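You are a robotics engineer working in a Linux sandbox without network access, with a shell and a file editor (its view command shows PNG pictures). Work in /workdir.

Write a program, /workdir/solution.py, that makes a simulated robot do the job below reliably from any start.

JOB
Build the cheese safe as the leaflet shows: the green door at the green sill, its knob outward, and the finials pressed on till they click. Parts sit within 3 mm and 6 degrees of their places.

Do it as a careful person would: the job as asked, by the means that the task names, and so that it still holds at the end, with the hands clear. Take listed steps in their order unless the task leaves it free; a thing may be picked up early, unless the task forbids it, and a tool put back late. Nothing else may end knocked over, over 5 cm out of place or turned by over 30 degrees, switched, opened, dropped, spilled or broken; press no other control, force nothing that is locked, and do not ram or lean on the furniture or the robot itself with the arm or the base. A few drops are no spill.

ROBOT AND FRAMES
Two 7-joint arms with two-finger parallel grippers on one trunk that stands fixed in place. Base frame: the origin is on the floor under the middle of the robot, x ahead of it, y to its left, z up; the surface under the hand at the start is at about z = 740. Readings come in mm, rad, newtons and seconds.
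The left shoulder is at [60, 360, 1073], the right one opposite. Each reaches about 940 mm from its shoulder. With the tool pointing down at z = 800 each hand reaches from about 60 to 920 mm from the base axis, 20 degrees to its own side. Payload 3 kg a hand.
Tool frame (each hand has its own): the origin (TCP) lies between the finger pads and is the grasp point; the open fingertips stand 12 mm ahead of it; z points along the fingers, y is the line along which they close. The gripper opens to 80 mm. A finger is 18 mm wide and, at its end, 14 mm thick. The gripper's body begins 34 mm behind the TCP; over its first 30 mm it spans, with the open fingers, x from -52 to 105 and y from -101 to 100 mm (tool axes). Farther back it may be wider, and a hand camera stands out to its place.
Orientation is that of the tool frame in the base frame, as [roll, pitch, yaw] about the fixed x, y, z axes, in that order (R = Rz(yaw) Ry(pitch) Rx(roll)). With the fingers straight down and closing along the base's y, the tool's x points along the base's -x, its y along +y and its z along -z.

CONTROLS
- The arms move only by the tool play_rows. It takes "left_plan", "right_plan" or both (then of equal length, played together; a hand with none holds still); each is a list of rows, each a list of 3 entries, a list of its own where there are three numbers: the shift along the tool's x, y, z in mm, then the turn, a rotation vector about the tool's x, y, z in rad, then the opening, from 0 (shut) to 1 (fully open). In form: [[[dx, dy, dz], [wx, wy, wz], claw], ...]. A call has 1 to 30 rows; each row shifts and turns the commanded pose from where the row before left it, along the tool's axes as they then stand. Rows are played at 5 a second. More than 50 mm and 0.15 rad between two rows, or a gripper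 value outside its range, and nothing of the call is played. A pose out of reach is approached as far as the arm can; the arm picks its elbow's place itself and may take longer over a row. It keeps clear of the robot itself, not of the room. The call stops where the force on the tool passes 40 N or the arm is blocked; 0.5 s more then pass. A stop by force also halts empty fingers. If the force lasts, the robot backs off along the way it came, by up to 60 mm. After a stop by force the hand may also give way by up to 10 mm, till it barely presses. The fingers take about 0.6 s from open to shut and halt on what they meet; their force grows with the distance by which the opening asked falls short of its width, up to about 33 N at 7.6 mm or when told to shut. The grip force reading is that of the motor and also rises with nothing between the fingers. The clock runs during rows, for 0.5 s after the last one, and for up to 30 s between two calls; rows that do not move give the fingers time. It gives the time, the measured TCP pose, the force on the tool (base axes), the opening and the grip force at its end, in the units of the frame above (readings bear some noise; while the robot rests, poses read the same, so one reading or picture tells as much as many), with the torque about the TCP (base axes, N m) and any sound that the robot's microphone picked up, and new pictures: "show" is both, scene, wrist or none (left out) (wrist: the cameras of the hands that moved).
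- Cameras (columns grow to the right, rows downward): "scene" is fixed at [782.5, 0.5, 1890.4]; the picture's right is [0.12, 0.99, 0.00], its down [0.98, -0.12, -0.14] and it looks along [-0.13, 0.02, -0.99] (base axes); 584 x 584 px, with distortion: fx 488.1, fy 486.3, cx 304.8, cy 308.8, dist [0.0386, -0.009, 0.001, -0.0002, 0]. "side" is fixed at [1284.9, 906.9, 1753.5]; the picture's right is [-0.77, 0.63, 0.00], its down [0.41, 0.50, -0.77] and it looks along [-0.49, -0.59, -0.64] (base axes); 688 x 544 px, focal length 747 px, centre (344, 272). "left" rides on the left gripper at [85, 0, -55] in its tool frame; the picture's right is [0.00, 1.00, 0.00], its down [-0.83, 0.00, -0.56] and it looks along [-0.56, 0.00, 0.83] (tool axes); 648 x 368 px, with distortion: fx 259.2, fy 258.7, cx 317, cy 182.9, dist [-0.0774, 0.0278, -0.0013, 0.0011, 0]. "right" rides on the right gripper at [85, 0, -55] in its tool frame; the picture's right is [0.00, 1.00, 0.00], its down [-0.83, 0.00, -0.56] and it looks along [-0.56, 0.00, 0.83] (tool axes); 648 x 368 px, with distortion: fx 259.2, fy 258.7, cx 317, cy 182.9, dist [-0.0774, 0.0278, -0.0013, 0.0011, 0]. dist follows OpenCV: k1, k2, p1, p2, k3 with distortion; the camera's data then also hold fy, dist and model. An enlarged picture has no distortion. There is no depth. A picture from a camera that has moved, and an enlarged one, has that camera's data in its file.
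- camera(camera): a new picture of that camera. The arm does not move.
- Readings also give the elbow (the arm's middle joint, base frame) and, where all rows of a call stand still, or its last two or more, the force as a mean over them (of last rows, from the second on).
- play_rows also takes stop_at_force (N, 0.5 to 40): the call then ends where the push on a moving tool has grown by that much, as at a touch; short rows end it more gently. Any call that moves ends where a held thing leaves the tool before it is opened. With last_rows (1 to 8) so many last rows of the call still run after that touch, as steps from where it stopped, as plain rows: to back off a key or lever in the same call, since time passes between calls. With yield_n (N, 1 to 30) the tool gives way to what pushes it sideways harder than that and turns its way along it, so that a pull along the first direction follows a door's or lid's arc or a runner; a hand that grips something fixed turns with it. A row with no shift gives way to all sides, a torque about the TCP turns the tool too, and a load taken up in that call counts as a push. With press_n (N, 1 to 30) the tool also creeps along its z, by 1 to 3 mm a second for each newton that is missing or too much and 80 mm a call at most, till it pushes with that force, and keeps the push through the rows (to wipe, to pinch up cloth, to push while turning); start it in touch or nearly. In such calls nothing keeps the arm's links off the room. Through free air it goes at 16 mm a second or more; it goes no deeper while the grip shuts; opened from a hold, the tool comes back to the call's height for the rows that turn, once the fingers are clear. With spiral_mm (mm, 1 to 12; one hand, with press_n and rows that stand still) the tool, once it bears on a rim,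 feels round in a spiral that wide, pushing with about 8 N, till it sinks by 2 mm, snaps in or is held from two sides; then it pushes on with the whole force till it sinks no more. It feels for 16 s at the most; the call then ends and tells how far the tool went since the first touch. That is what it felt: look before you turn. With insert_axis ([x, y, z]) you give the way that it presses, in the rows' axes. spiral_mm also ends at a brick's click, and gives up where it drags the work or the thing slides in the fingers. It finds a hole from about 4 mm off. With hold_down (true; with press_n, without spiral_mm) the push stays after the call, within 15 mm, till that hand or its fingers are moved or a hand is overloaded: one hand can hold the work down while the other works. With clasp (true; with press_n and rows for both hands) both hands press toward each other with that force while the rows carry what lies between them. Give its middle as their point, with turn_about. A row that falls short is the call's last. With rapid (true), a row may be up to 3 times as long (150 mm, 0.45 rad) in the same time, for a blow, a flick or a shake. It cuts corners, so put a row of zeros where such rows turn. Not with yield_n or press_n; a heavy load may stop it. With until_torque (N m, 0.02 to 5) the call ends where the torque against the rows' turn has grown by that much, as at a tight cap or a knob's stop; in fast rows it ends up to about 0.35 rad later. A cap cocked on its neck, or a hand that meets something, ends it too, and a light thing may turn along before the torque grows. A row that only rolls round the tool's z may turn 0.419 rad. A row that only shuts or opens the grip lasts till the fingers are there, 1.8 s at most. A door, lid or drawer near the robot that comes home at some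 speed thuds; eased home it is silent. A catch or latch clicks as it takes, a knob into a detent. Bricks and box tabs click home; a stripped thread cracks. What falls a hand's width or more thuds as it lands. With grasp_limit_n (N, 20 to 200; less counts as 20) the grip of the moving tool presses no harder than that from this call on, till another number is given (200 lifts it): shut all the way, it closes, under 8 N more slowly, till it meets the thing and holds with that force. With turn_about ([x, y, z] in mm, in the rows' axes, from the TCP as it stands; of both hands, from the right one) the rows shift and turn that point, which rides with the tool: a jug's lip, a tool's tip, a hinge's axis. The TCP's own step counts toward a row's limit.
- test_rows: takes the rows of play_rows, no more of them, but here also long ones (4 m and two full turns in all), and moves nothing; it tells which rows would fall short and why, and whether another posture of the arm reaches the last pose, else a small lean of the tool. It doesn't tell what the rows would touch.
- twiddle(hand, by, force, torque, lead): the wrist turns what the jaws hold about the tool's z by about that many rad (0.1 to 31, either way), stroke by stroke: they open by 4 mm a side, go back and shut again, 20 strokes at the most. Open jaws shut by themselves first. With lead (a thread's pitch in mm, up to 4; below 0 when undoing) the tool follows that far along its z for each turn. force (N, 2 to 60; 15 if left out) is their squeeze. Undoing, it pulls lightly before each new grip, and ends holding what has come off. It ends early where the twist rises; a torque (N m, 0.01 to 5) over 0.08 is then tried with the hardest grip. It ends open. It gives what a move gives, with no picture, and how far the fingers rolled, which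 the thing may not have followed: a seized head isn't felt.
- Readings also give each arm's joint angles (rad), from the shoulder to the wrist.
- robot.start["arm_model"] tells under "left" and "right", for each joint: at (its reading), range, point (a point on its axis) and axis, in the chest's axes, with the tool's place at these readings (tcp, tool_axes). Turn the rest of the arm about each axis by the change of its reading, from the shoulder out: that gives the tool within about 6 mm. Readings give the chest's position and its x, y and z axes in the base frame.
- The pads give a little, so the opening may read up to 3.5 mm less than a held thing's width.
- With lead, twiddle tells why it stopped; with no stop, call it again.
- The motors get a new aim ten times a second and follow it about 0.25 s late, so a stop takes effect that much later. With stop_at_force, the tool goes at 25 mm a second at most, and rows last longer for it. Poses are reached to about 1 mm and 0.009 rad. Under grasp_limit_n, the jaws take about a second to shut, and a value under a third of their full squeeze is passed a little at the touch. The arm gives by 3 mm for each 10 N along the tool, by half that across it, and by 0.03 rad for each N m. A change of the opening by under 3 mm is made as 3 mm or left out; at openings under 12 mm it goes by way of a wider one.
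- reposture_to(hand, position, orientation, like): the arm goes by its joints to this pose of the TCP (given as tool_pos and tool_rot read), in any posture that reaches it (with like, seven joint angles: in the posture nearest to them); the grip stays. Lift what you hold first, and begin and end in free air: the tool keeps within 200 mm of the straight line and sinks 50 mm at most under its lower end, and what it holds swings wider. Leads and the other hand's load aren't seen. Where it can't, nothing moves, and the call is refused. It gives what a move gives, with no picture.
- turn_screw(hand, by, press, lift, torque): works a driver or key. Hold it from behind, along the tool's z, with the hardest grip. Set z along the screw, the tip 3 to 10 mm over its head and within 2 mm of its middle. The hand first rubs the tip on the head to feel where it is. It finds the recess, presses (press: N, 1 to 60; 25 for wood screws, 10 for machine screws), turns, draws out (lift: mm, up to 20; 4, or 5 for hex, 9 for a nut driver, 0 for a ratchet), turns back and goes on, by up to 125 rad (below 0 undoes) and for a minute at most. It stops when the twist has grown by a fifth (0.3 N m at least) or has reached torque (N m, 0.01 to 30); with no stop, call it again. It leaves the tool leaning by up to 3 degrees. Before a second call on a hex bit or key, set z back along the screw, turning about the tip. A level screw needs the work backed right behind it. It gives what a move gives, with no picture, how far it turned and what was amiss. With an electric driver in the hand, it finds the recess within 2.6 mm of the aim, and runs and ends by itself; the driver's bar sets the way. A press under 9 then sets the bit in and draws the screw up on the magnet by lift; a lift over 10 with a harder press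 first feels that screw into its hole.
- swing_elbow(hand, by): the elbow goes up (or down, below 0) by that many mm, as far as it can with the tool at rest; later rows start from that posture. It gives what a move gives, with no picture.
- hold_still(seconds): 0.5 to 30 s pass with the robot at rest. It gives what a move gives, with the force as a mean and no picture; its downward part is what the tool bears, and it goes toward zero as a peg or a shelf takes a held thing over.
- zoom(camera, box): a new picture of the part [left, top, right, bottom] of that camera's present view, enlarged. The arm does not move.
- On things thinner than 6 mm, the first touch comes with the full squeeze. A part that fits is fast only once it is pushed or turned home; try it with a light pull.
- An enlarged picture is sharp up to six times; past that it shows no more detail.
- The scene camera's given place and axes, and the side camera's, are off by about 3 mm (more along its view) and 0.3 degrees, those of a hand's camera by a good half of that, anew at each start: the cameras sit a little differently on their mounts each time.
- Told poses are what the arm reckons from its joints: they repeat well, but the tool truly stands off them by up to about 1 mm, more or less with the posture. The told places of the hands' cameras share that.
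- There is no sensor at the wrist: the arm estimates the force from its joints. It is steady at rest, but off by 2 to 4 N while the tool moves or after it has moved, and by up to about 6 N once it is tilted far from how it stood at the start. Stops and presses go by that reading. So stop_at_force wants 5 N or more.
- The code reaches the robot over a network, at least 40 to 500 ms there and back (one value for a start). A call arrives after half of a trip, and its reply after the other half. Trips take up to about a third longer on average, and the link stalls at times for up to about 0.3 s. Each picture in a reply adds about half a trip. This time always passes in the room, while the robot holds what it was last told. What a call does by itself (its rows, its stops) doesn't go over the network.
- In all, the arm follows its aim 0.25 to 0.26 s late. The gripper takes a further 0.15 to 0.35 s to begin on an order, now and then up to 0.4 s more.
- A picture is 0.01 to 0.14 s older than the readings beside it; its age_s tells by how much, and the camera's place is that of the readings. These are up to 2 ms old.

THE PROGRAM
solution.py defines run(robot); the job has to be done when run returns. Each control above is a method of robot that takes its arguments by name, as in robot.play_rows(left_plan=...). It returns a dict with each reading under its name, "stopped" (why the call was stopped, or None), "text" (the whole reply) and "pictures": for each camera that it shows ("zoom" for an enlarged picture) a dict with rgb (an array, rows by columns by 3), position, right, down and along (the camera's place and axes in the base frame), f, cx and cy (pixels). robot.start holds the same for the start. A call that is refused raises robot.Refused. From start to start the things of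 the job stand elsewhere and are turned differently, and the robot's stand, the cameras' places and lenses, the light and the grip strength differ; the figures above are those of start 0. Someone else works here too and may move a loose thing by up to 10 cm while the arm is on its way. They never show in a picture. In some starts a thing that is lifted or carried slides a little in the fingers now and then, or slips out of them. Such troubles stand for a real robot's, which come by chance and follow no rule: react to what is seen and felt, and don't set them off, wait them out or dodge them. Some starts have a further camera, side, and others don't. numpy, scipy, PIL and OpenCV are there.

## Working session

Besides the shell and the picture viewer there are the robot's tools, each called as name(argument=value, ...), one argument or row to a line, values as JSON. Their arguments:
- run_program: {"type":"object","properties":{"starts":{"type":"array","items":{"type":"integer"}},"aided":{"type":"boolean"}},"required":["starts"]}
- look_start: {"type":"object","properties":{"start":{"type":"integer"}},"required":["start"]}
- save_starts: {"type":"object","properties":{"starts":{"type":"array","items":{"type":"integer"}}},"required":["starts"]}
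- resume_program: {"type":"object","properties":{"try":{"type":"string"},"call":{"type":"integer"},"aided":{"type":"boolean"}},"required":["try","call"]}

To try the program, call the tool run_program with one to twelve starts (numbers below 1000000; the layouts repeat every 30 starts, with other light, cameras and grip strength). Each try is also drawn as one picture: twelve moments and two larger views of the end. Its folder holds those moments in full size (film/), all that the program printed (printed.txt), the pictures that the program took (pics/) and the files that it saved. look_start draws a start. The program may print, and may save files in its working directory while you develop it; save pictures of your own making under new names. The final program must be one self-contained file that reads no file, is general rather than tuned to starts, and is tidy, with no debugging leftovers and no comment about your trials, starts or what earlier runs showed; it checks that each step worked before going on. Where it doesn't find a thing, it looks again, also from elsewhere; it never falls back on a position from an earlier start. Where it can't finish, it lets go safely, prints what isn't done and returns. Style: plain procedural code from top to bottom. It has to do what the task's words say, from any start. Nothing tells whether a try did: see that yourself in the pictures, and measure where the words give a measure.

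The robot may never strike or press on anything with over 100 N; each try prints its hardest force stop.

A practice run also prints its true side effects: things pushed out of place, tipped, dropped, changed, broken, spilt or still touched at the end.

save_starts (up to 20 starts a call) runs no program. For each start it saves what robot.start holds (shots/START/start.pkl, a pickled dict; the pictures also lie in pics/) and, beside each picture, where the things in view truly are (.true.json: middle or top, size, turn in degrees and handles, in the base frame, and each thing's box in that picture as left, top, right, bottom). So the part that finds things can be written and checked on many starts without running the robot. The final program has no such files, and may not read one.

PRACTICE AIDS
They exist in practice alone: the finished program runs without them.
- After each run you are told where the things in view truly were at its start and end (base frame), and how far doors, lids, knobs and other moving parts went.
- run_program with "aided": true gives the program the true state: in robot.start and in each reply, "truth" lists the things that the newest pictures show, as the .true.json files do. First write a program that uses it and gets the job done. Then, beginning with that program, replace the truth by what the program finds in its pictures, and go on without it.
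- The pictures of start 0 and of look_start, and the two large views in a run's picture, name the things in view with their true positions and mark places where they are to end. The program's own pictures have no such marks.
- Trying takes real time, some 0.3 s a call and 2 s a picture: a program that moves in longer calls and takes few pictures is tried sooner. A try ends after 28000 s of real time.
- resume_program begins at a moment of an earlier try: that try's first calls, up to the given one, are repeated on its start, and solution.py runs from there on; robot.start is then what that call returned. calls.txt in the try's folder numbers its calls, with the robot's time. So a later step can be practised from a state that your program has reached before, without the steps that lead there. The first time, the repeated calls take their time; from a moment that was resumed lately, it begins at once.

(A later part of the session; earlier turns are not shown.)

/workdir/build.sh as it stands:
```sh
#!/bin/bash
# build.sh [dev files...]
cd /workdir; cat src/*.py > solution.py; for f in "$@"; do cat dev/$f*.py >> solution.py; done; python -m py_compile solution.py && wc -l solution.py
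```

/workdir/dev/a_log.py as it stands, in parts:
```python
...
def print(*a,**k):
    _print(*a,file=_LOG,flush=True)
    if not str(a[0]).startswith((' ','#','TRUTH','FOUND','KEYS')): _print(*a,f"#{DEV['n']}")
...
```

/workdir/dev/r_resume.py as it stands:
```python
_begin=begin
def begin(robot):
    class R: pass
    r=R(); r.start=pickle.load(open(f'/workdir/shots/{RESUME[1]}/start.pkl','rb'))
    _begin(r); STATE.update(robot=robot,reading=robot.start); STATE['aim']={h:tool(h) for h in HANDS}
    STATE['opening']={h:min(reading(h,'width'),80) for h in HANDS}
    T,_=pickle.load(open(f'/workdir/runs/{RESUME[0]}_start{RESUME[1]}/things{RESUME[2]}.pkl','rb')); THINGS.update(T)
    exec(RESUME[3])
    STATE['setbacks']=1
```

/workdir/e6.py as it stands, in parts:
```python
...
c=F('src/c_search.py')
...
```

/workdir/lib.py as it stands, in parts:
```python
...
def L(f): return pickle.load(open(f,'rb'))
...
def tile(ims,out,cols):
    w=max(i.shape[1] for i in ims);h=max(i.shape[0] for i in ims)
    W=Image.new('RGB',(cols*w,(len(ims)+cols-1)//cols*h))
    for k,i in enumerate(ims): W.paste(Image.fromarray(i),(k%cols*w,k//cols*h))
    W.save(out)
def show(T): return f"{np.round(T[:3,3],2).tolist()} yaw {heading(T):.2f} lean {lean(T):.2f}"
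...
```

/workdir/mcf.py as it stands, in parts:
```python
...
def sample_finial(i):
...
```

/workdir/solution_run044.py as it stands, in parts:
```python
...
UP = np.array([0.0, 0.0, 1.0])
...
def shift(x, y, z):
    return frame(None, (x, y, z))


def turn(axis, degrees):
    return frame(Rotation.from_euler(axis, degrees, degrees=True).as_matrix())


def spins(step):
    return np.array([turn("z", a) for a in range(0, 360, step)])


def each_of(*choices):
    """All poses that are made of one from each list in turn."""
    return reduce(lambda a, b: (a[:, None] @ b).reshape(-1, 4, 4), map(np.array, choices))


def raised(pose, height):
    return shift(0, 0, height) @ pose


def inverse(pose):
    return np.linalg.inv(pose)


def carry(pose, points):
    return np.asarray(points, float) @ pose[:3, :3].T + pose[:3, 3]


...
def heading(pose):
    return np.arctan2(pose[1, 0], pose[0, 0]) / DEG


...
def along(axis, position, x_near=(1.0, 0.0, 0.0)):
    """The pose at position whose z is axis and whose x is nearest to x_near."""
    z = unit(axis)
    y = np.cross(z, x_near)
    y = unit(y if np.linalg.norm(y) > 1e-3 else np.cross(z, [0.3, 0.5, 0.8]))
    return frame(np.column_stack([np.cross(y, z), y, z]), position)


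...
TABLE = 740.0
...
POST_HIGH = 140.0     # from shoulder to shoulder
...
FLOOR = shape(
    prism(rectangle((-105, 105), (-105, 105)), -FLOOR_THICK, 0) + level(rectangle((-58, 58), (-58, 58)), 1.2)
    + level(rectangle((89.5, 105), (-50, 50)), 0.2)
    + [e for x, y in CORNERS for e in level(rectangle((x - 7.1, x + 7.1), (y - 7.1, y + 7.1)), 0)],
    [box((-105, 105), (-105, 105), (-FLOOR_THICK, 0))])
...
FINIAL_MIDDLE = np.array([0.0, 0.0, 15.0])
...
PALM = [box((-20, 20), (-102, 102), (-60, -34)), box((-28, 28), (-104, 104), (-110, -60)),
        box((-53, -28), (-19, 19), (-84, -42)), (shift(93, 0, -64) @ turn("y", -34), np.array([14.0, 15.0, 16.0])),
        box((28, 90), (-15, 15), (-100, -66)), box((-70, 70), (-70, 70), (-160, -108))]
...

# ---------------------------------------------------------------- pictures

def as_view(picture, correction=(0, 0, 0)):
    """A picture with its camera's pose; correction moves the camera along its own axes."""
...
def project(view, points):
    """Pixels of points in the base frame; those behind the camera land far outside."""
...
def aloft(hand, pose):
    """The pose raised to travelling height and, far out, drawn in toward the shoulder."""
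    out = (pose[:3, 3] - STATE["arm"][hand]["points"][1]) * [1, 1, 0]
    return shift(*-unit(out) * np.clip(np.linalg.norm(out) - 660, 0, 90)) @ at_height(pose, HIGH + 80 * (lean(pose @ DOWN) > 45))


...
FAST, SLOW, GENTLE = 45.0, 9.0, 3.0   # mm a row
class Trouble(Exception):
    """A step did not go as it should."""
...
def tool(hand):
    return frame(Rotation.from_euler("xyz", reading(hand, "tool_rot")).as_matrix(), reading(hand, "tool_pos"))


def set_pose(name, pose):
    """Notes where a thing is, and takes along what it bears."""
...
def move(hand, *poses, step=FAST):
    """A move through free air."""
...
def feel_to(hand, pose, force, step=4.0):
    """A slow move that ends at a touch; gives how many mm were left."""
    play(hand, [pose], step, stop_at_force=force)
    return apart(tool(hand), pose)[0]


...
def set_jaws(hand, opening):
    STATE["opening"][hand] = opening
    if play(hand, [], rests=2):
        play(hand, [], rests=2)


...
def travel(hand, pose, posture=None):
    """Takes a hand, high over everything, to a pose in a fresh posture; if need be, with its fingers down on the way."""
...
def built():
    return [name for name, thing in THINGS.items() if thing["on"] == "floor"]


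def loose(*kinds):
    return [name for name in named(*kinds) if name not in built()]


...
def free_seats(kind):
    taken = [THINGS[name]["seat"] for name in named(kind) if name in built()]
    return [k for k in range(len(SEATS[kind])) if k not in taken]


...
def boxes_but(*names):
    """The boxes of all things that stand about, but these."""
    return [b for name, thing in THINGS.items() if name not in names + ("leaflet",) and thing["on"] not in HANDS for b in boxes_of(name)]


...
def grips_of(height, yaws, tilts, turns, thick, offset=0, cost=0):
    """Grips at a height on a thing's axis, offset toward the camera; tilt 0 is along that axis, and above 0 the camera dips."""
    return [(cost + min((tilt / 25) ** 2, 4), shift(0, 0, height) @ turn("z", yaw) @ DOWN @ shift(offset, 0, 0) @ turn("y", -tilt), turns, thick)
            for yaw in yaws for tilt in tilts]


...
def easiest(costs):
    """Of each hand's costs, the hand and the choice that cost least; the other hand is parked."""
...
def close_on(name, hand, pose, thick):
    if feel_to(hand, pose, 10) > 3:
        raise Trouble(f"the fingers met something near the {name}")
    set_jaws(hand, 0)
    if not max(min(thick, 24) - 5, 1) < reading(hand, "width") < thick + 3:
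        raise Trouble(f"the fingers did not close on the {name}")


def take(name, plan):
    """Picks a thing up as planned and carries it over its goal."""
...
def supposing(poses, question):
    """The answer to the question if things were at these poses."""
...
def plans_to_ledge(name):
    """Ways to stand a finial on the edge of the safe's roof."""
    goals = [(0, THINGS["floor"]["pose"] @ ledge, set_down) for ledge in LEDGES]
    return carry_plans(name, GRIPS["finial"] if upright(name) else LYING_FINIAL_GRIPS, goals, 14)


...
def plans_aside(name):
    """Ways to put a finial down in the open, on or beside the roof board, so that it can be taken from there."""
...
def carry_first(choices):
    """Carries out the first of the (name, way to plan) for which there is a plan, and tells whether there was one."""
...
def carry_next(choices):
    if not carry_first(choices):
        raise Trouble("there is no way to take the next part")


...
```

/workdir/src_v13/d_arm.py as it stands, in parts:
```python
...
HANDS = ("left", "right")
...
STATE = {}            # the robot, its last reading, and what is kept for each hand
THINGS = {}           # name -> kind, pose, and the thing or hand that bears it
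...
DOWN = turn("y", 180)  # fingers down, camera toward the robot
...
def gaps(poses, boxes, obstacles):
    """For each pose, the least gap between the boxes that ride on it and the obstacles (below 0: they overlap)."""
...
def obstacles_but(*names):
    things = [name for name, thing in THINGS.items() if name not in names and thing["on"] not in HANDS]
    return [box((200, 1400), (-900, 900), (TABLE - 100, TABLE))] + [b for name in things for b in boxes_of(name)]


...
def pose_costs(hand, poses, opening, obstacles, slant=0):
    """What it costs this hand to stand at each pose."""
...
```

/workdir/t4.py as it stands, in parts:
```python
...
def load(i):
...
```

```bash
cd /workdir && for r in 036_start16 037_start18 039_start34 040_start33; do echo "== $r"; ls runs/$r | tr '\n' ' '; echo; grep -n -E "slipped|plan finial|Not done|is built" runs/$r/log.txt | cut -c1-170; grep -E "fit[0-9]+ finial" runs/$r/log.txt | tail -1 | cut -c1-200;  grep -E "fit[0-9]+ comb" runs/$r/log.txt | tail -2 | cut -c1-200; done; cat dev/c_diag.py; python3 - <<'E'
import json,glob
names=set()
for s in range(30):
    for f in glob.glob(f'shots/{s}/pics/*.true.json'):
        d=json.load(open(f)); names|={t['name'] for t in (d if isinstance(d,list) else d.get('things',d))}
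print(names)
E
```

```text
== 036_start16
calls.pkl calls.txt film film.png fits.pkl log.txt pics printed.txt solution.py things1.pkl things2.pkl 
131:#239 t860 plan finial 1: left c2.2 to set_in [717.0, 9.0] h17 tilt 20/20 yaw -60/-59 q[-0.4, 0.4, 0.8, 1.8, -0.0, 0.8, -0.7] w24
142:#260 t893 plan finial 2: left c1.0 to set_in [561.0, -155.0] h17 tilt 0/0 yaw -120/-119 q[0.2, 0.4, 0.1, 1.6, -0.0, 1.2, -1.8] w24
156:#289 t938 plan finial 3: left c1.0 to set_in [555.0, 5.0] h17 tilt 0/0 yaw 30/31 q[0.1, 0.3, 0.1, 1.6, -0.0, 1.2, 0.7] w24
167:#310 t970 plan finial 4: left c6.1 to set_down [637.0, 15.0] h16 tilt 10/80 yaw 21/-89 q[0.5, 0.5, -0.6, 1.4, 0.3, 1.5, 0.3] w24
173:#335 t1019 plan finial 4: right c1.0 to set_in [721.0, -151.0] h17 tilt 0/0 yaw -30/-29 q[0.4, 0.4, 0.2, 1.6, -0.1, 1.2, 1.1] w24
176:Taking stock again: the finial 4 slipped out of the fingers
187:#374 t1097 plan finial 4: right c1.0 to set_in [721.0, -150.0] h17 tilt 0/0 yaw 30/31 q[0.3, 0.4, 0.2, 1.6, -0.1, 1.2, 0.0] w24
200:The cheese safe is built.
    fit111 finial* [105] s0.76 d[1.3, 0.1, -1.3] r[0.1, -0.1, -0.0] -> [720.5, -148.2, 915.6] y31.2 l0.1
    fit108 comb [103] s0.62 d[-1.4, 1.4, 0.7] r[0.0, 0.0, 0.0] -> [637.8, -70.4, 764.7] y1.2 l0.0
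    fit110 comb [103, 104] s0.54 d[0.0, -0.3, 0.9] r[0.0, 0.0, -0.0] -> [637.8, -70.7, 764.9] y1.2 l0.0
== 037_start18
calls.pkl calls.txt film film.png fits.pkl log.txt pics printed.txt solution.py things1.pkl things2.pkl things3.pkl things4.pkl 
28:#41 t113 plan finial 1: left c5.8 to set_down [709.0, 537.0] h15 tilt 0/0 yaw -96/-90 q[0.1, 0.3, 0.1, 1.6, -0.0, 1.2, -1.4] w33.0
31:Taking stock again: the finial 1 slipped out of the fingers
42:#78 t204 plan finial 2: left c5.8 to set_down [629.0, 538.0] h15 tilt 0/0 yaw -8/-0 q[0.1, 0.3, 0.0, 1.6, -0.0, 1.2, -0.0] w33.0
57:#126 t319 plan finial 1: left c6.1 to set_down [709.0, 538.0] h15 tilt 0/0 yaw -99/-135 q[0.1, 0.3, 0.1, 1.6, -0.0, 1.2, -1.5] w33.0
81:Taking stock again: the post 4 slipped out of the fingers
272:#574 t1363 plan finial 3: left c1.0 to set_in [682.0, 165.0] h17 tilt 0/0 yaw -120/-120 q[-0.1, 0.3, -0.0, 1.6, 0.0, 1.2, -2.2] w24
284:#597 t1409 plan finial 4: left c1.0 to set_in [684.0, 6.0] h17 tilt 0/0 yaw 30/30 q[-0.0, 0.3, -0.0, 1.6, 0.0, 1.2, 0.5] w24
296:#623 t1459 plan finial 2: left c5.4 to set_down [603.0, 172.0] h16 tilt 0/90 yaw -91/-86 q[-0.2, 0.2, -0.1, 1.9, 0.0, 1.1, -1.9] w24
302:#646 t1508 plan finial 2: left c1.0 to set_in [523.0, 165.0] h17 tilt 0/0 yaw 30/30 q[0.2, 0.1, 0.2, 2.0, -0.0, 1.1, 0.9] w24
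314:#673 t1556 plan finial 1: left c5.6 to set_down [602.0, 172.0] h16 tilt 0/90 yaw -45/124 q[-0.2, 0.3, -0.1, 1.6, 0.0, 1.2, -1.1] w24
320:#695 t1602 plan finial 1: left c1.0 to set_in [522.0, 4.0] h17 tilt 0/0 yaw 30/30 q[0.2, 0.1, 0.2, 2.0, -0.0, 1.1, 0.9] w24
333:The cheese safe is built.
    fit170 finial* [185] s0.69 d[0.4, -0.7, 0.2] r[0.1, -0.1, -0.0] -> [522.2, 3.9, 916.1] y30.0 l0.1
    fit167 comb [183] s0.43 d[0.6, -0.5, -0.2] r[0.0, 0.0, 0.0] -> [601.5, 84.8, 763.8] y180.0 l0.0
    fit169 comb [183, 184] s0.43 d[0.1, 0.5, -0.0] r[-0.0, 0.0, 0.0] -> [601.5, 84.3, 764.0] y-180.0 l0.0
== 039_start34
calls.pkl calls.txt film film.png fits.pkl log.txt pics printed.txt solution.py things1.pkl things2.pkl things3.pkl things4.pkl things5.pkl things6.pkl things7.pkl 
205:#354 t764 plan finial 1: left c2.1 to set_in [602.0, 26.0] h17 tilt 20/20 yaw -120/-116 q[0.1, 0.4, 0.2, 1.5, 0.3, 1.3, -1.9] w24
209:Taking stock again: the finial 1 slipped out of the fingers
224:#403 t870 plan finial 2: left c1.0 to set_in [452.0, -143.0] h17 tilt 0/0 yaw -30/-27 q[0.1, 0.2, 0.0, 1.7, -0.0, 1.1, -0.4] w24
247:#444 t944 plan finial 3: left c1.0 to set_in [603.0, 25.0] h17 tilt 0/0 yaw -30/-27 q[0.1, 0.3, 0.1, 1.7, -0.0, 1.2, -0.3] w24
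259:#468 t988 plan finial 4: left c1.0 to set_in [613.0, -135.0] h17 tilt 0/0 yaw 0/4 q[0.2, 0.3, 0.1, 1.6, -0.0, 1.2, 0.3] w24
318:Not done: the finial 1 is not in place; not every finial has clicked
    fit140 finial* [133] s0.75 d[1.0, -0.1, -1.0] r[0.1, -0.0, 0.0] -> [613.6, -135.9, 914.7] y3.6 l0.2
    fit153 comb* [174, 175, 176, 177, 178, 179] s0.36 d[0.5, -0.1, -0.4] r[-0.0, -0.0, 0.1] -> [528.2, -59.5, 763.6] y3.4 l0.0
    fit156 comb* [187, 188, 189, 190, 191, 192] s0.39 d[-0.3, 0.1, -0.1] r[-0.0, -0.0, -0.1] -> [527.8, -59.4, 763.9] y3.3 l0.0
== 040_start33
calls.pkl calls.txt film film.png fits.pkl log.txt pics printed.txt solution.py things1.pkl things10.pkl things2.pkl things3.pkl things4.pkl things5.pkl things6.pkl things7.pkl things8.pkl things9.pkl 
30:#39 t86 plan finial 1: left c9.2 to set_down [762.0, 485.0] h15 tilt 0/0 yaw 23/45 q[0.1, 0.3, 0.1, 1.6, -0.0, 1.2, 0.6] w40.30508652763321
34:Taking stock again: the finial 1 slipped out of the fingers
67:Taking stock again: the post 3 slipped out of the fingers
227:#428 t869 plan finial 2: left c1.0 to set_in [716.0, 115.0] h17 tilt 0/0 yaw 30/33 q[0.1, 0.3, 0.0, 1.6, -0.0, 1.2, 0.6] w24
237:#448 t904 plan finial 3: left c5.5 to set_down [636.0, 119.0] h16 tilt 0/90 yaw -135/-99 q[-0.0, 0.3, 0.0, 1.6, -0.0, 1.2, -2.4] w24
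244:#470 t946 plan finial 3: left c1.0 to set_in [556.0, 107.0] h17 tilt 0/0 yaw 30/33 q[0.2, 0.2, 0.2, 1.8, -0.0, 1.1, 1.0] w24
384:Not done: the finial 1 is not in place; the finial 4 is not in place; not every finial has clicked
    fit121 finial* [131] s0.74 d[0.4, -0.6, -0.7] r[-0.1, -0.1, 0.0] -> [556.7, 106.0, 914.8] y33.2 l0.1
    fit140 comb* [240, 241, 242, 243, 244, 245] s0.41 d[-0.5, 0.1, -0.9] r[-0.0, -0.0, -0.0] -> [641.0, 31.1, 763.1] y93.1 l0.0
    fit143 comb* [258, 259, 260, 261, 262, 263] s0.42 d[0.3, 0.0, -0.8] r[-0.0, -0.0, -0.0] -> [641.0, 31.3, 763.2] y93.1 l0.0
def _truth_dump(tag):
    t=[]
    for c in STATE['camera']:
        if c not in HANDS: STATE['robot'].camera(camera=c); t+=DEV['truth'] or []
    t={(x['name'],str(x.get('centre'))):x for x in t}.values()
    print('TRUTH',tag,'; '.join(f"{x['name'].split()[-1]} {[int(v) for v in x['centre']]} {x.get('yaw') or 0:.0f}"+(f" t{x['tilt']}" if x.get('tilt') else '') for x in t if 'centre' in x and x['name'].split()[-1] in('floor','post','panel','door','roof','finial')))
_ts=take_stock
def take_stock(n):
    DEV['quiet']=n==0
    try: _ts(n)
    finally:
        DEV['quiet']=False
        DEV['st']=DEV.get('st',-1)+1; n=DEV['st']
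        if n: _truth_dump('at stock'); pickle.dump(({k:{a:b for a,b in t.items() if a!='way_back'} for k,t in THINGS.items()},STATE['arm']),open(f'things{n}.pkl','wb'))
    print('FOUND','; '.join(f"{n} {_show(t['pose'])}" for n,t in THINGS.items() if 'seat' not in t and (n.split()[0] not in('post','panel','door') or t['pose'][2,2]<.99)))
_find=find
def find(kind,views,near=None):
    P=_find(kind,views,near)
    m=SEARCHES[kind]
    print('    find',kind,None if P is None else (round(_fit(views,m[0],P,(1,1,3,0,0,.5))[1],2), float(round(colour_at(views,carry(P,m[3]),m[4]),2)) if m[3] else ''))
    return P
_rg=read_grooves
def read_grooves(name,views):
    DEV['quiet']=True
    try: _rg(name,views)
    finally: DEV['quiet']=False
    P=THINGS[name]['pose']; print('    grooves',name,_show(P))
_fi=finial_in
def finial_in(views,point):
    DEV['quiet']=True; P=_fi(views,point); DEV['quiet']=False
    print('    finial_in',[v['tag'] for v in views],np.round(point).tolist(),None if P is None else (np.round(carry(P,[0,0,16.5]),1).tolist(),np.round(P[:3,2],2).tolist()))
    return P
_bf=best_fit
def best_fit(views,model,starts,spread,axes=None,others=()):
    q=DEV.get('quiet'); DEV['quiet']=True
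    P,s=_bf(views,model,starts,spread,axes,others); DEV['quiet']=q
    pose=starts[0]; A=pose if axes is None else axes; D=inverse(A)@P@inverse(pose)@A
    kind=_kind(model)
    print(f"    fit{len(DEV['fits'])} {kind}{'H' if DEV.get('held') else '' if len(starts)==1 else '*'} {[v.get('tag') for v in views]} s{s:.2f} d{np.round(D[:3,3],1).tolist()} r{np.round(rotvec(D[:3,:3])/DEG,1).tolist()} -> {_show(P)}")
    if DEV.get('held') and (apart(D,np.eye(4))[0]>5 or apart(D,np.eye(4))[1]>4): print(f"SLID {kind} #{DEV['n']} s{s:.2f} d{np.round(D[:3,3],1).tolist()} r{np.round(rotvec(D[:3,:3])/DEG,1).tolist()}")
    DEV['fits'].append(dict(views=[{k:x for k,x in v.items() if k!='rgb'} for v in views],model=kind if kind!='comb' else model,pose=pose,starts=starts,spread=spread,axes=axes,others=others,result=P))
    return P,s
_rh=refit_held
def refit_held(name,views):
    DEV['held']=True
    try: _rh(name,views)
    finally: DEV['held']=False
_fp=fit_post
def fit_post(views,middle,others):
    DEV['quiet']=True; P,s=_fp(views,middle,others); DEV['quiet']=False
    print(f"    fit_post from {middle[:3,3].round().tolist()} a{s:.0f} mid {carry(P,[0,0,78]).round(1).tolist()} z{P[:3,2].round(2).tolist()} x{P[:3,0].round(2).tolist()}")
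    return P,s
_gs=green_spot
def green_spot(*a):
    r=_gs(*a); print(f"    green {r[0]:.2f} {r[1].tolist()}"); return r

_co=carry_out
def carry_out(name,plans):
    plans=iter(plans); p=next(plans,None)
    if p: print(f"CARRY {name} #{DEV['n']} {p['hand']} c{p['cost']:.1f} {p['finish'].__name__} grip {p['grip'][:3,3].round().tolist()} tilt {lean(p['pick']@DOWN):.0f} thick {p['thick']:.0f} slant {p['slant']}")
    _co(name,chain([p],plans) if p else plans)
_dr=drag
def drag(hand,start,change,force):
    made=_dr(hand,start,change,force); p=start[:3,3]
    print(f"DRAG #{DEV['n']} {hand} tilt {lean(start@DOWN):.0f} want {(carry(change,p)-p).round().tolist()} made {(carry(made,p)-p).round().tolist()}")
    return made
{'red tea towel', 'gauze panel', 'leaflet', 'copper jam pan', 'checked napkin', 'wooden finial', 'panel board', 'grooved post', 'roof board', 'gauze door', 'blue t-shirt', 'cheese safe floor', 'cheese safe roof'}
```

```bash
cd /workdir && cat > t93.py <<'E'
from lib import *
ims=[]
for s in range(30):
    d=f'/workdir/shots/{s}/'; st=L(d+'start.pkl'); v=as_view(st['pictures']['scene'])
    tr=json.load(open(sorted(glob.glob(d+'pics/*scene*.true.json'))[0])); tr=tr if isinstance(tr,list) else tr['things']
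    F=[t for t in tr if t['name']=='cheese safe floor']
    xs=np.linspace(250,1050,200); ys=np.linspace(600,-600,300)
    P=np.stack(np.meshgrid(xs[::-1],ys,indexing='ij')+[np.full((200,300),740.)],-1).reshape(-1,3)
    u=project(v,P).reshape(200,300,2).astype(np.float32)
    im=cv2.remap(np.clip(v['rgb'],0,255).astype(np.uint8),u[...,0],u[...,1],cv2.INTER_LINEAR)
    for x in (400,495): cv2.line(im,(0,int((1050-x)/4)),(299,int((1050-x)/4)),(255,0,0),1)
    cv2.putText(im,str(s),(2,14),0,.5,(255,255,0),1); ims.append(im)
tile(ims,'/workdir/pics/all30.png',5)
E
python3 t93.py
```

```text
Traceback (most recent call last):
  File "/workdir/t93.py", line 8, in <module>
    P=np.stack(np.meshgrid(xs[::-1],ys,indexing='ij')+[np.full((200,300),740.)],-1).reshape(-1,3)
               ~~~~~~~~~~~~~~~~~~~~~~~~~~~~~~~~~~~~~~^~~~~~~~~~~~~~~~~~~~~~~~~~
TypeError: can only concatenate tuple (not "list") to tuple
```

```bash
cd /workdir && sed -i "s/np.meshgrid(xs\[::-1\],ys,indexing='ij')+/list(np.meshgrid(xs[::-1],ys,indexing='ij'))+/" t93.py && python3 t93.py; grep -E "TRUTH" runs/039_start34/log.txt | tail -1 | tr ';' '\n' | grep -E "finial|floor"; echo; grep -E "TRUTH" runs/040_start33/log.txt | tail -1 | tr ';' '\n' | grep -E "finial|floor";  grep FOUND runs/040_start33/log.txt | tail -1 | tr ';' '\n' | grep -E "finial|floor"; grep FOUND runs/039_start34/log.txt | tail -1 | tr ';' '\n' | grep -E "finial|floor"
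python3 - <<'E'
import json,glob
for s in range(30):
    T={}
    for f in glob.glob(f'/workdir/shots/{s}/pics/*.true.json'):
        d=json.load(open(f))
        for t in (d if isinstance(d,list) else d.get('things',d)):
            if 'centre' in t: T[t['name']]=t
    o=f"{s:2d} "
    for n,a in (('cheese safe floor','F'),('panel board','R'),('roof board','B'),('leaflet','L')):
        o+=f"{a}{[int(v) for v in T[n]['centre'][:2]]} " if n in T else ''
    for n in ('red tea towel','copper jam pan','checked napkin','blue t-shirt'):
        if n in T: o+=f"{n.split()[-1]}{[int(v) for v in T[n]['centre'][:2]]}{[int(v) for v in T[n].get('size',[])]} "
    print(o.replace(', ',','))
E
```

```text
TRUTH at stock floor [528, -60, 752] 94
 finial [653, 8, 752] 40 t90
 finial [613, -136, 933] 95
 finial [603, 25, 933] 92
 finial [454, -145, 933] 94

TRUTH at stock floor [640, 30, 752] -177
 finial [761, 339, 764] -144 t90
 finial [716, 114, 933] 93
 finial [792, 332, 768] 92
 finial [556, 105, 933] 79
FOUND floor [641.0, 31.3, 764.0] y93.1 l0.0
 finial 1 [762.0, 336.0, 752.0] y0.0 l0.0
 finial 4 [792.0, 333.0, 752.0] y0.0 l0.0
FOUND floor [527.8, -59.4, 764.0] y3.3 l0.0
 finial 1 [642.2, 21.7, 752.0] y0.0 l90.0
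 0 F[612,49] R[620,-245] L[350,365] 
 1 F[650,-121] B[672,142] L[396,208] 
 2 F[754,20] L[398,369] pan[470,-860][324,234,90] 
 3 F[709,44] B[670,305] L[406,346] 
 4 F[528,-60] R[570,-345] B[570,203] 
 5 F[623,27] B[574,289] L[302,367] 
 6 F[698,83] R[620,-195] L[343,420] 
 7 F[580,-104] towel[238,-771][] napkin[352,-534][] 
 8 F[701,41] R[620,-245] B[620,305] 
 9 F[629,-66] L[402,265] napkin[452,-484][] 
10 F[602,22] R[620,-245] L[354,363] 
11 F[622,29] R[570,-245] B[571,318] 
12 F[557,-118] L[300,215] napkin[352,-534][] 
13 F[675,-110] R[570,-395] B[570,155] 
14 F[581,33] R[570,-245] B[570,305] 
15 F[545,-34] R[570,-295] B[570,255] 
16 F[705,-62] B[670,205] L[405,226] 
17 F[638,-10] R[620,-295] L[346,322] 
18 F[702,80] R[620,-195] B[618,358] 
19 F[580,39] R[620,-245] L[345,344] 
20 F[696,31] R[620,-245] B[625,305] 
21 F[646,-110] towel[338,-771][] napkin[452,-534][] 
22 F[663,35] B[620,305] L[351,350] 
23 F[730,93] L[393,429] t-shirt[398,54][] 
24 F[637,-22] R[620,-295] B[628,248] 
25 F[657,-30] R[670,-295] L[397,321] 
26 F[628,84] R[620,-195] L[352,430] 
27 F[738,-65] L[403,262] napkin[452,-484][] 
28 F[696,25] B[670,305] L[399,374] 
29 F[716,10] B[675,-258] 
```

View /workdir/pics/all30.png

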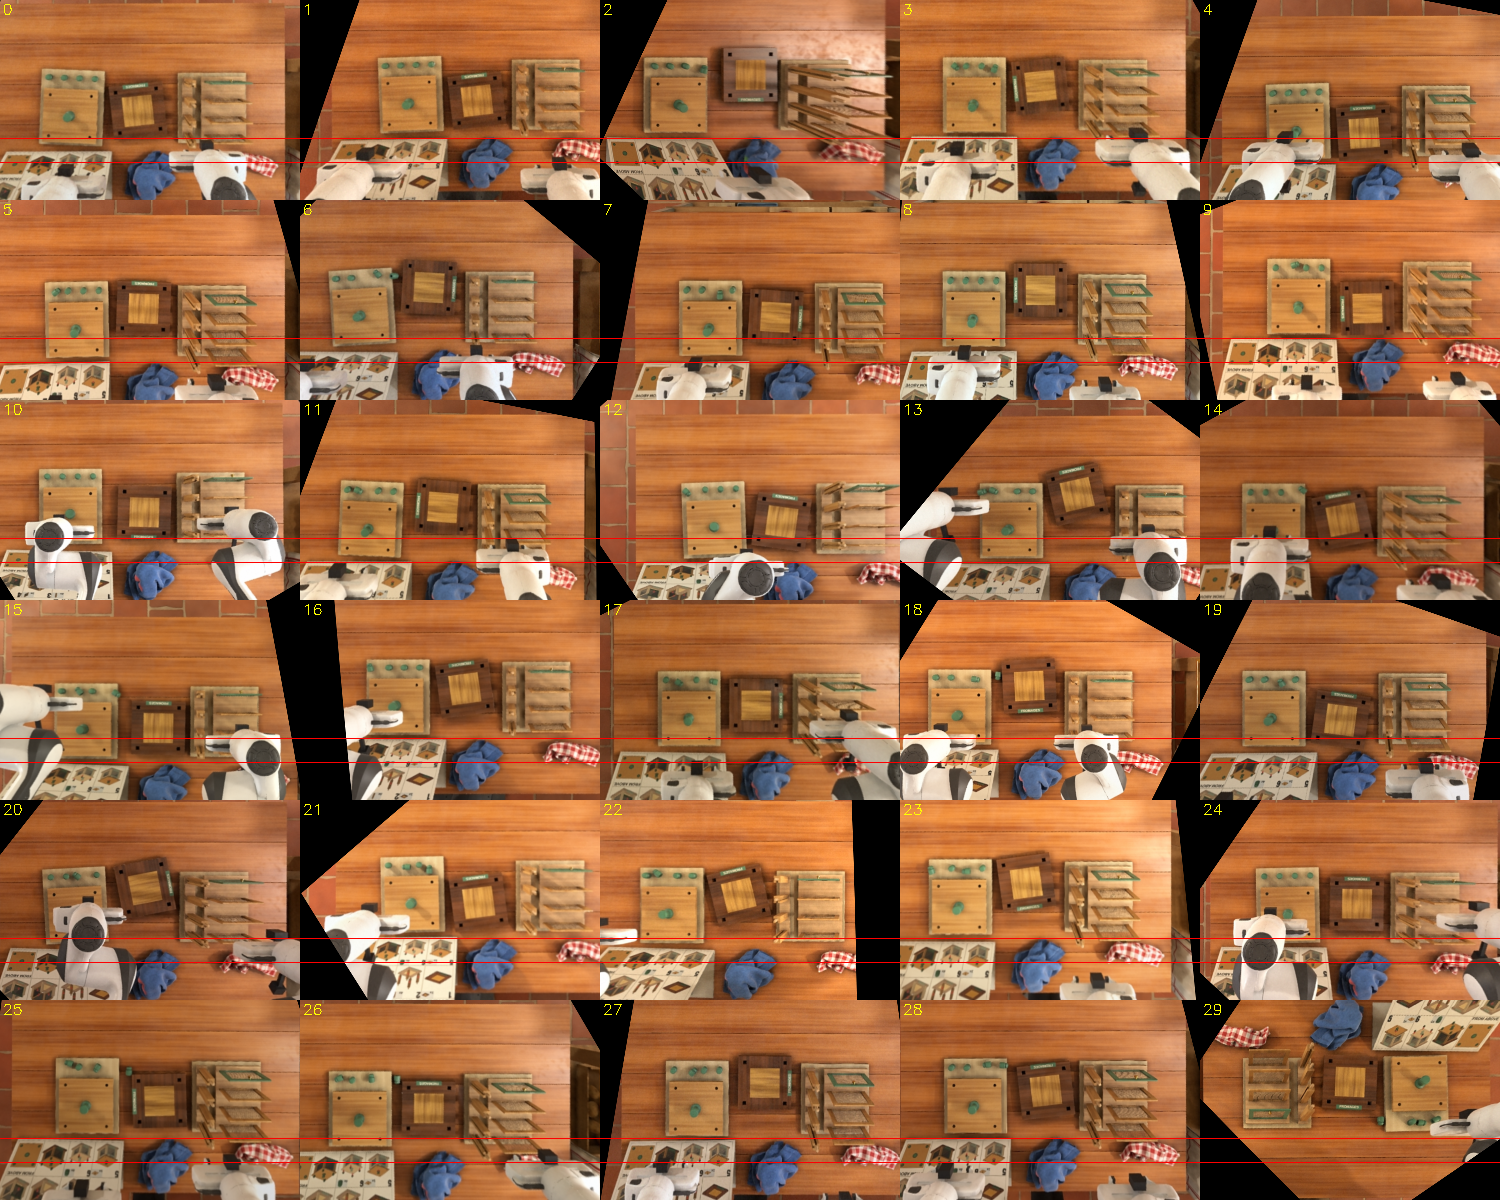

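```bash
cd /workdir && sed -n 52,94p src/d_arm.py && cat > mcf4.py <<'E'
from mcf import *
def can_take(name):
    return next(chain(plans_to_ledge(name),plans_aside(name)),None) is not None
def touch_poses(name,point):
    starts = each_of([along(UP,point,THINGS[name]['pose'][:3,2])], spins(15), [DOWN @ turn("y", tilt) @ turn('x',roll)@ shift(9 * np.sign(tilt), -14*np.sign(roll)*0, -12) for tilt in range(-64, 65, 4) for roll in (0,)])
    return starts[gaps(starts, PALM, obstacles_but()) > 2]
if __name__=='__main__':
  for i in map(int,sys.argv[1:]):
    name=sample_finial(i); STATE['setbacks']=4; t=time.time()
    if can_take(name): print(i,'ok',flush=True); continue
    F=THINGS['floor']['pose']; c=carry(THINGS[name]['pose'],FINIAL_MIDDLE); F=F@turn('z',-np.round(heading(F)/90)*90)
    S=touch_poses(name,c+12*UP); ob=obstacles_but(name)
    n=[int(np.isfinite(pose_costs(h,S,0,ob)).sum()) for h in HANDS]
    print(i,'NONE rel',carry(inverse(F),c).round().tolist(),'at',c.round().tolist(),'axis',round(heading(THINGS[name]['pose']@turn('y',-90))-heading(F))%180,'touch',len(S),n,f'{time.time()-t:.0f}s',flush=True)
E
export OMP_NUM_THREADS=1 OPENBLAS_NUM_THREADS=1
(timeout 550 python mcf4.py 2 12 32 46 50 52 56 68 86 11 23 99 101 > o1.txt 2>&1 & timeout 550 python mcf4.py 14 22 92 7 91 29 18 44 54 70 21 47 87 97 > o2.txt 2>&1; wait); cat o1.txt o2.txt
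```

```text
def strain(arm, postures, miss):
    """A cost for postures near a joint's end or full stretch, or with the elbow behind the stand; infinite where they will not do."""
    room = np.minimum(postures - arm["range"][:, 0], arm["range"][:, 1] - postures)
    room[:, 3] = np.minimum(room[:, 3], postures[:, 3] - 0.6)
    room[:, 6] -= 0.15
    behind = -arm_at(arm, postures)[0][:, 3, 0]
    cost = (np.maximum(0.6 - room, 0) ** 2).sum(1) * 8 + np.maximum(behind, 0) / 25
    return np.where((miss < 2) & (room.min(1) > 0.13) & (behind < 50), cost, np.inf)


def postures_for(arm, poses):
    """For each pose a few postures, the elbow further in or out and the wrist either way round, and their strain."""
    seeds = np.array([REST_POSTURE + [-0.6 * swing, 0.3, swing, -0.2, 0, 0, roll] for swing in (0, -0.8, 0.8) for roll in (-1.5, 1.5)])
    seeds = np.tile(seeds, (len(poses), 1))
    postures, miss = follow(arm, seeds, np.repeat(poses, 6, 0), 16, seeds)
    cost = strain(arm, postures, miss) + 0.3 * postures[:, 2] ** 2 + 0.1 * postures[:, 4] ** 2
    return postures.reshape(-1, 6, 7), cost.reshape(-1, 6)


def gaps(poses, boxes, obstacles):
    """For each pose, the least gap between the boxes that ride on it and the obstacles (below 0: they overlap)."""
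    least = np.full(len(poses), NEAR)
    a, half_a = poses[:, None] @ np.array([b[0] for b in boxes]), np.array([b[1] for b in boxes])
    b, half_b = np.array([b[0] for b in obstacles]), np.array([b[1] for b in obstacles])
    span_a, span_b = (np.abs(a[..., :3, :3]) @ half_a[..., None])[..., 0], (np.abs(b[:, :3, :3]) @ half_b[..., None])[..., 0]
    n, i, j = np.nonzero((np.abs(a[:, :, None, :3, 3] - b[:, :3, 3]) < span_a[:, :, None] + span_b + NEAR).all(-1))
    own, other = a[n, i, :3, :3], b[j, :3, :3]
    own_axes, other_axes = own.transpose(0, 2, 1), other.transpose(0, 2, 1)
    axes = unit(np.concatenate([own_axes, other_axes, np.cross(own_axes[:, :, None], other_axes[:, None]).reshape(-1, 9, 3)], 1))
    gap = (np.abs(axes @ (a[n, i, :3, 3] - b[j, :3, 3])[..., None]) - np.abs(axes @ own) @ half_a[i, :, None]
           - np.abs(axes @ other) @ half_b[j, :, None])[..., 0]
    np.minimum.at(least, n, np.where(np.abs(axes).sum(-1) > 0.5, gap, -np.inf).max(1))
    return least


def link_gaps(arm, postures, obstacles):
    """The least gap between the obstacles and the wrist and forearm."""
    points, axes, tools = arm_at(arm, postures)
    least = np.full(len(postures), NEAR)
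    for z, link in ((tools[:, :3, 2], box((-135, 135), (-55, 55), (-55, 55))),
                    (unit(points[:, 4] - points[:, 3]), box((-60, 60), (-125, 125), (-420, 55)))):
        y = unit(axes[:, 5] - z * (axes[:, 5] * z).sum(1, keepdims=True))
2 NONE rel [128.0, -51.0, -12.0] at [784.0, -20.0, 752.0] axis 68 touch 43 [0, 0] 16s
12 NONE rel [150.0, 79.0, -12.0] at [788.0, 9.0, 752.0] axis 39 touch 103 [0, 0] 15s
32 NONE rel [167.0, 115.0, -12.0] at [805.0, 45.0, 752.0] axis 168 touch 184 [0, 0] 16s
46 NONE rel [150.0, 93.0, -12.0] at [777.0, 31.0, 752.0] axis 23 touch 112 [0, 0] 14s
50 NONE rel [149.0, 91.0, -12.0] at [790.0, 25.0, 752.0] axis 87 touch 109 [0, 0] 14s
52 NONE rel [176.0, 114.0, -12.0] at [814.0, 45.0, 752.0] axis 42 touch 207 [0, 0] 15s
56 NONE rel [141.0, -52.0, -12.0] at [761.0, -30.0, 752.0] axis 40 touch 68 [0, 0] 17s
68 NONE rel [151.0, 43.0, -12.0] at [755.0, 62.0, 752.0] axis 162 touch 91 [0, 0] 14s
86 NONE rel [148.0, -59.0, -12.0] at [778.0, -120.0, 752.0] axis 164 touch 88 [0, 0] 13s
11 NONE rel [138.0, -94.0, -12.0] at [740.0, -10.0, 752.0] axis 18 touch 74 [0, 8] 16s
23 NONE rel [137.0, -40.0, -12.0] at [714.0, -152.0, 752.0] axis 27 touch 54 [0, 5] 15s
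99 NONE rel [153.0, -57.0, -12.0] at [752.0, -41.0, 752.0] axis 105 touch 99 [0, 0] 15s
101 NONE rel [129.0, 53.0, -12.0] at [773.0, -53.0, 752.0] axis 126 touch 43 [0, 0] 12s
14 NONE rel [-121.0, 96.0, -12.0] at [520.0, -39.0, 752.0] axis 88 touch 0 [0, 0] 15s
22 ok
92 NONE rel [-118.0, -41.0, -12.0] at [520.0, -110.0, 752.0] axis 90 touch 24 [2, 2] 13s
7 NONE rel [-142.0, 48.0, -12.0] at [495.0, 79.0, 752.0] axis 2 touch 0 [0, 0] 13s
91 NONE rel [-116.0, 122.0, -12.0] at [487.0, 207.0, 752.0] axis 102 touch 0 [0, 0] 15s
29 NONE rel [74.0, 125.0, -12.0] at [670.0, 9.0, 752.0] axis 139 touch 23 [3, 0] 15s
18 NONE rel [287.0, 27.0, -12.0] at [870.0, -97.0, 752.0] axis 150 touch 672 [0, 0] 18s
44 NONE rel [167.0, 147.0, -12.0] at [850.0, 161.0, 752.0] axis 62 touch 251 [0, 0] 15s
54 NONE rel [255.0, 150.0, -12.0] at [888.0, 57.0, 752.0] axis 54 touch 643 [0, 0] 17s
70 NONE rel [234.0, 120.0, -12.0] at [875.0, 56.0, 752.0] axis 29 touch 576 [0, 0] 17s
21 NONE rel [203.0, -72.0, -12.0] at [860.0, -169.0, 752.0] axis 146 touch 380 [0, 0] 14s
47 NONE rel [229.0, 53.0, -12.0] at [867.0, 85.0, 752.0] axis 69 touch 531 [0, 0] 16s
87 NONE rel [257.0, 210.0, -12.0] at [894.0, 242.0, 752.0] axis 14 touch 650 [6, 0] 16s
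97 NONE rel [232.0, 54.0, -12.0] at [835.0, 124.0, 752.0] axis 65 touch 535 [0, 0] 19s
```

```bash
cd /workdir && cat > mcf5.py <<'E'
from mcf4 import *
for i in map(int,sys.argv[1:]):
    name=sample_finial(i); STATE['setbacks']=4; t=time.time()
    F0=THINGS['floor']['pose']; c=carry(THINGS[name]['pose'],FINIAL_MIDDLE); F=F0@turn('z',-np.round(heading(F0)/90)*90)
    rel=carry(inverse(F),c); res=None
    for d in ((-30,-60,-90) if rel[0]>105 else (30,60,100,150,200)):
        set_pose('floor',shift(d,0,0)@F0)
        if can_take(name): res=d; break
    print(i,'rel',rel.round().tolist(),'at',c.round().tolist(),'rack-floor',round(THINGS['rack']['pose'][0,3]-F0[0,3]),'needs',res,f'{time.time()-t:.0f}s',flush=True)
E
export OMP_NUM_THREADS=1 OPENBLAS_NUM_THREADS=1
(timeout 570 python mcf5.py 2 12 32 46 50 52 56 68 86 11 > o1.txt 2>&1 & timeout 570 python mcf5.py 23 99 101 14 92 7 91 29 97 44 > o2.txt 2>&1; wait); cat o1.txt o2.txt
```

```text
2 rel [128.0, -51.0, -12.0] at [784.0, -20.0, 752.0] rack-floor 13 needs None 46s
12 rel [150.0, 79.0, -12.0] at [788.0, 9.0, 752.0] rack-floor 32 needs None 38s
32 rel [167.0, 115.0, -12.0] at [805.0, 45.0, 752.0] rack-floor 32 needs None 42s
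46 rel [150.0, 93.0, -12.0] at [777.0, 31.0, 752.0] rack-floor 41 needs None 42s
50 rel [149.0, 91.0, -12.0] at [790.0, 25.0, 752.0] rack-floor 28 needs None 44s
52 rel [176.0, 114.0, -12.0] at [814.0, 45.0, 752.0] rack-floor 32 needs None 44s
56 rel [141.0, -52.0, -12.0] at [761.0, -30.0, 752.0] rack-floor -53 needs None 56s
68 rel [151.0, 43.0, -12.0] at [755.0, 62.0, 752.0] rack-floor 17 needs -60 34s
86 rel [148.0, -59.0, -12.0] at [778.0, -120.0, 752.0] rack-floor 41 needs None 46s
11 rel [138.0, -94.0, -12.0] at [740.0, -10.0, 752.0] rack-floor 17 needs None 63s
23 rel [137.0, -40.0, -12.0] at [714.0, -152.0, 752.0] rack-floor -10 needs -60 34s
99 rel [153.0, -57.0, -12.0] at [752.0, -41.0, 752.0] rack-floor 18 needs None 52s
101 rel [129.0, 53.0, -12.0] at [773.0, -53.0, 752.0] rack-floor 20 needs None 38s
14 rel [-121.0, 96.0, -12.0] at [520.0, -39.0, 752.0] rack-floor 21 needs 100 38s
92 rel [-118.0, -41.0, -12.0] at [520.0, -110.0, 752.0] rack-floor 32 needs 30 17s
7 rel [-142.0, 48.0, -12.0] at [495.0, 79.0, 752.0] rack-floor 32 needs 100 45s
91 rel [-116.0, 122.0, -12.0] at [487.0, 207.0, 752.0] rack-floor 17 needs 100 53s
29 rel [74.0, 125.0, -12.0] at [670.0, 9.0, 752.0] rack-floor -32 needs 100 49s
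97 rel [232.0, 54.0, -12.0] at [835.0, 124.0, 752.0] rack-floor 17 needs None 65s
44 rel [167.0, 147.0, -12.0] at [850.0, 161.0, 752.0] rack-floor -5 needs None 51s
```

```bash
cd /workdir && cmp solution.py solution_run044.py && diff -rq src src_v13; cat > e9.py <<'E'
from ed import F
g=F('src/g_job.py')
g('''LEDGES = [''','''KNOB_GRIPS = grips_of(32, range(0, 360, 30), (0, 15, -15, -30), None, 26)
LEDGES = [''')
g('''def place_finials():''','''def slide_safe(riders, change):
    """Slides the roofed safe by the roof's knob; the riders go with it."""
    grips, obstacles = THINGS["roof"]["pose"] @ np.array([grip[1] for grip in KNOB_GRIPS]), obstacles_but("roof")
    costs = {hand: sum(pose_costs(hand, poses, 56, obstacles) for poses in (grips, change @ grips)) for hand in HANDS}
    hand, best = easiest({hand: cost + [grip[0] for grip in KNOB_GRIPS] for hand, cost in costs.items()})
    STATE["opening"][hand] = 56
    travel(hand, aloft(hand, grips[best]))
    move(hand, raised(grips[best], 80), step=25)
    close_on("roof", hand, grips[best], 26)
    feel_to(hand, change @ STATE["aim"][hand], 15)
    for name in riders:
        THINGS[name]["pose"] = shift(*(tool(hand) - grips[best])[:2, 3], 0) @ THINGS[name]["pose"]
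    set_jaws(hand, 56)
    move(hand, raised(STATE["aim"][hand], 80), step=SLOW)


def slide_safe_for(choices):
    """Slides the safe along the lane between rack and roof board, if that makes one of the choices possible."""
    floor, rack = THINGS["floor"]["pose"], THINGS["rack"]["pose"]
    lane = rack[:3, 0] * np.sign(rack[:3, 0] @ THINGS["board"]["pose"][:3, 0])
    riders = ["floor", *built(), *(name for name in loose("finial") if THINGS[name]["pose"][2, 3] > TABLE + POST_HIGH)]
    lengths = np.array([-35, 30, 90, 150]) - (floor - rack)[:3, 3] @ lane
    for length in sorted(lengths[np.abs(lengths) > 25], key=abs):
        steps = np.array([shift(*lane * part) for part in np.linspace(0, length, 12)])
        if gaps(steps @ floor, FLOOR["bulk"], boxes_but(*riders)).min() > -3:
            slid = {name: steps[-1] @ THINGS[name]["pose"] for name in riders}
            if supposing(slid, lambda: any(next(way(name), None) for name, way in choices)):
                slide_safe(riders, steps[-1])
                raise Trouble("the safe had to be slid along")


def move_finial():
    """Puts a finial on a pin or, failing that, where it is easier to take. As a last resort the safe makes way."""
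    to_seats = partial(plans_to_seats, seat_costs=dict.fromkeys(free_seats("finial"), 0))
    for ways in ([to_seats], [plans_to_ledge, plans_aside]):
        choices = [(name, way) for way in ways for name in loose("finial")]
        if carry_first(choices):
            return
        if STATE["setbacks"] > 2:
            slide_safe_for(choices)
    raise Trouble("there is no way to take the next finial")


def place_finials():''')
g('''        ways = [partial(plans_to_seats, seat_costs=dict.fromkeys(free_seats("finial"), 0)), plans_to_ledge, plans_aside]
        carry_next((name, way) for way in ways for name in loose("finial"))
''','''        move_finial()
''')
E
python3 e9.py && diff src/g_job.py src_v13/g_job.py | grep -c '^[<>]' && cat > mcf6.py <<'E'
from mcf import *
import lib
G=lib.__dict__
class Done(Exception): pass
def fake_slide(riders,change):
    grips, obstacles = THINGS["roof"]["pose"] @ np.array([grip[1] for grip in KNOB_GRIPS]), obstacles_but("roof")
    c={h: float(sum(pose_costs(h, p, 56, obstacles) for p in (grips, change @ grips)).min()) for h in HANDS}
    LOG.append(f"slide {change[0,3]:.0f} c{min(c.values()):.1f}")
    if not np.isfinite(min(c.values())): return
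    for n in riders: THINGS[n]['pose']=change@THINGS[n]['pose']
def fake_carry(name,plans):
    p=next(plans); LOG.append(f"{p['finish'].__name__} {p['hand']} c{p['cost']:.1f}")
    THINGS[name]['pose']=p['place']@inverse(p['grip'])
    if p['finish'].__name__=='set_in': raise Done
G['slide_safe']=fake_slide; G['carry_out']=fake_carry
for i in map(int,sys.argv[1:]):
    name=sample_finial(i); STATE['setbacks']=3; t=time.time(); LOG=[]
    for k in range(7):
        try: G['move_finial']()
        except Done: LOG.append('DONE'); break
        except Trouble as e:
            STATE['setbacks']+=1
            if 'no way' in str(e): LOG.append('no way')
            if LOG.count('no way')>1: break
    print(i,LOG,f'{time.time()-t:.0f}s',flush=True)
E
export OMP_NUM_THREADS=1 OPENBLAS_NUM_THREADS=1
(timeout 560 python mcf6.py 14 92 7 68 11 > o1.txt 2>&1 & timeout 560 python mcf6.py 91 29 22 23 56 > o2.txt 2>&1; wait); cat o1.txt o2.txt
```

```text
47
14 ['slide 112 c0.3', 'set_down right c7.9', 'set_in right c1.1', 'DONE'] 26s
92 ['slide 59 c0.3', 'set_down left c15.4', 'set_down left c6.3', 'set_in right c1.3', 'DONE'] 37s
7 ['slide 123 c0.4', 'set_down right c7.5', 'set_in right c1.5', 'DONE'] 26s
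68 ['no way', 'no way'] 29s
11 ['no way', 'no way'] 29s
91 ['slide 108 c0.3', 'set_down left c15.7', 'set_down left c6.1', 'set_in left c1.1', 'DONE'] 58s
29 ['slide -68 c0.3', 'set_down left c10.4', 'set_down left c5.6', 'set_in left c1.2', 'DONE'] 59s
22 ['slide 42 c0.3', 'set_down left c8.3', 'set_down left c5.7', 'set_in left c1.1', 'DONE'] 46s
23 ['no way', 'no way'] 67s
56 ['no way', 'no way'] 73s
```

save_starts(
  starts=[46],
)

```text
shots/46: start.pkl, pics/000_scene.true.json, pics/000_right.true.json, pics/000_left.true.json, pics/000_side.true.json
```

```bash
cd /workdir && python3 - <<'E'
from lib import *
T,_=L('/workdir/runs/036_start16/things1.pkl')
for n,t in T.items(): print(n,show(t['pose']),t['on'],t.get('seat'))
E
cat > dev/q_case.py <<'E'
RESUME=('036',16,1,"THINGS.pop('finial 4',None); STATE['clicks']=3; [t.update(read=True) for t in THINGS.values()]",46)
E
sed -i "s#shots/{RESUME\[1\]}/start.pkl#shots/{RESUME[4]}/start.pkl#" dev/r_resume.py && sed -i "s/STATE\['setbacks'\]=1/STATE['setbacks']=3/" dev/r_resume.py && ./build.sh a c q r; tail -3 runs/044_start46/calls.txt
```

```text
floor [638.74, -71.54, 764.0] yaw 1.41 lean 0.00 None None
roof [639.11, 205.59, 762.0] yaw 0.05 lean 0.00 board None
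rack [671.03, -343.78, 740.0] yaw 0.30 lean 0.00 None None
board [668.92, 205.96, 740.0] yaw 0.12 lean 0.00 None None
leaflet [406.26, 224.63, 740.0] yaw -0.46 lean 0.00 None None
post 1 [560.73, -153.48, 764.0] yaw 1.41 lean 0.00 floor 0
post 2 [716.75, 10.4, 764.0] yaw -178.59 lean 0.00 floor 2
panel 2 [636.24, -383.96, 752.0] yaw 0.30 lean 0.00 rack None
post 3 [720.68, -149.55, 764.0] yaw 91.41 lean 0.00 floor 1
panel 3 [706.24, -383.59, 752.0] yaw 0.30 lean 0.00 rack None
door [776.24, -383.22, 752.0] yaw 0.30 lean 0.00 rack None
finial 1 [787.94, 114.38, 752.0] yaw 0.00 lean 0.00 None None
finial 2 [786.0, 177.0, 752.0] yaw 0.00 lean 0.00 None None
finial 3 [786.0, 237.0, 752.0] yaw 0.00 lean 0.00 None None
finial 4 [783.0, 306.0, 752.0] yaw 0.00 lean 0.00 None None
post 4 [556.8, 6.47, 764.0] yaw -88.59 lean 0.00 floor 3
panel 1 [564.56, -384.63, 752.96] yaw 0.33 lean 1.94 rack None
2411 solution.py
613 1336.7 s reposture_to
614 1336.8 s zoom
615 1354.9 s reposture_to
```

```bash
cd /workdir && python3 - <<'E'
from lib import *
T,_=L('/workdir/runs/036_start16/things2.pkl')
for n,t in T.items():
    if t['on']!='floor' or 'finial' in n: print(n,show(t['pose']),t['on'],t.get('seat'))
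print(len(T))
E
sed -i "s/('036',16,1,/('036',16,2,/" dev/q_case.py && ./build.sh a c q r
```

```text
floor [639.21, -71.72, 764.0] yaw 1.17 lean 0.00 None None
rack [670.26, -343.59, 740.0] yaw 0.07 lean 0.00 None None
board [669.12, 206.02, 740.0] yaw 0.05 lean 0.00 None None
leaflet [406.26, 224.63, 740.0] yaw -0.46 lean 0.00 None None
finial 1 [717.56, 9.9, 916.0] yaw -58.83 lean 0.00 floor 2
finial 2 [560.87, -153.34, 916.0] yaw -118.83 lean 0.00 floor 0
finial 3 [557.59, 6.63, 916.0] yaw 31.17 lean 0.00 floor 3
finial 4 [657.0, -30.0, 916.0] yaw 0.00 lean 0.00 None None
17
2411 solution.py
```

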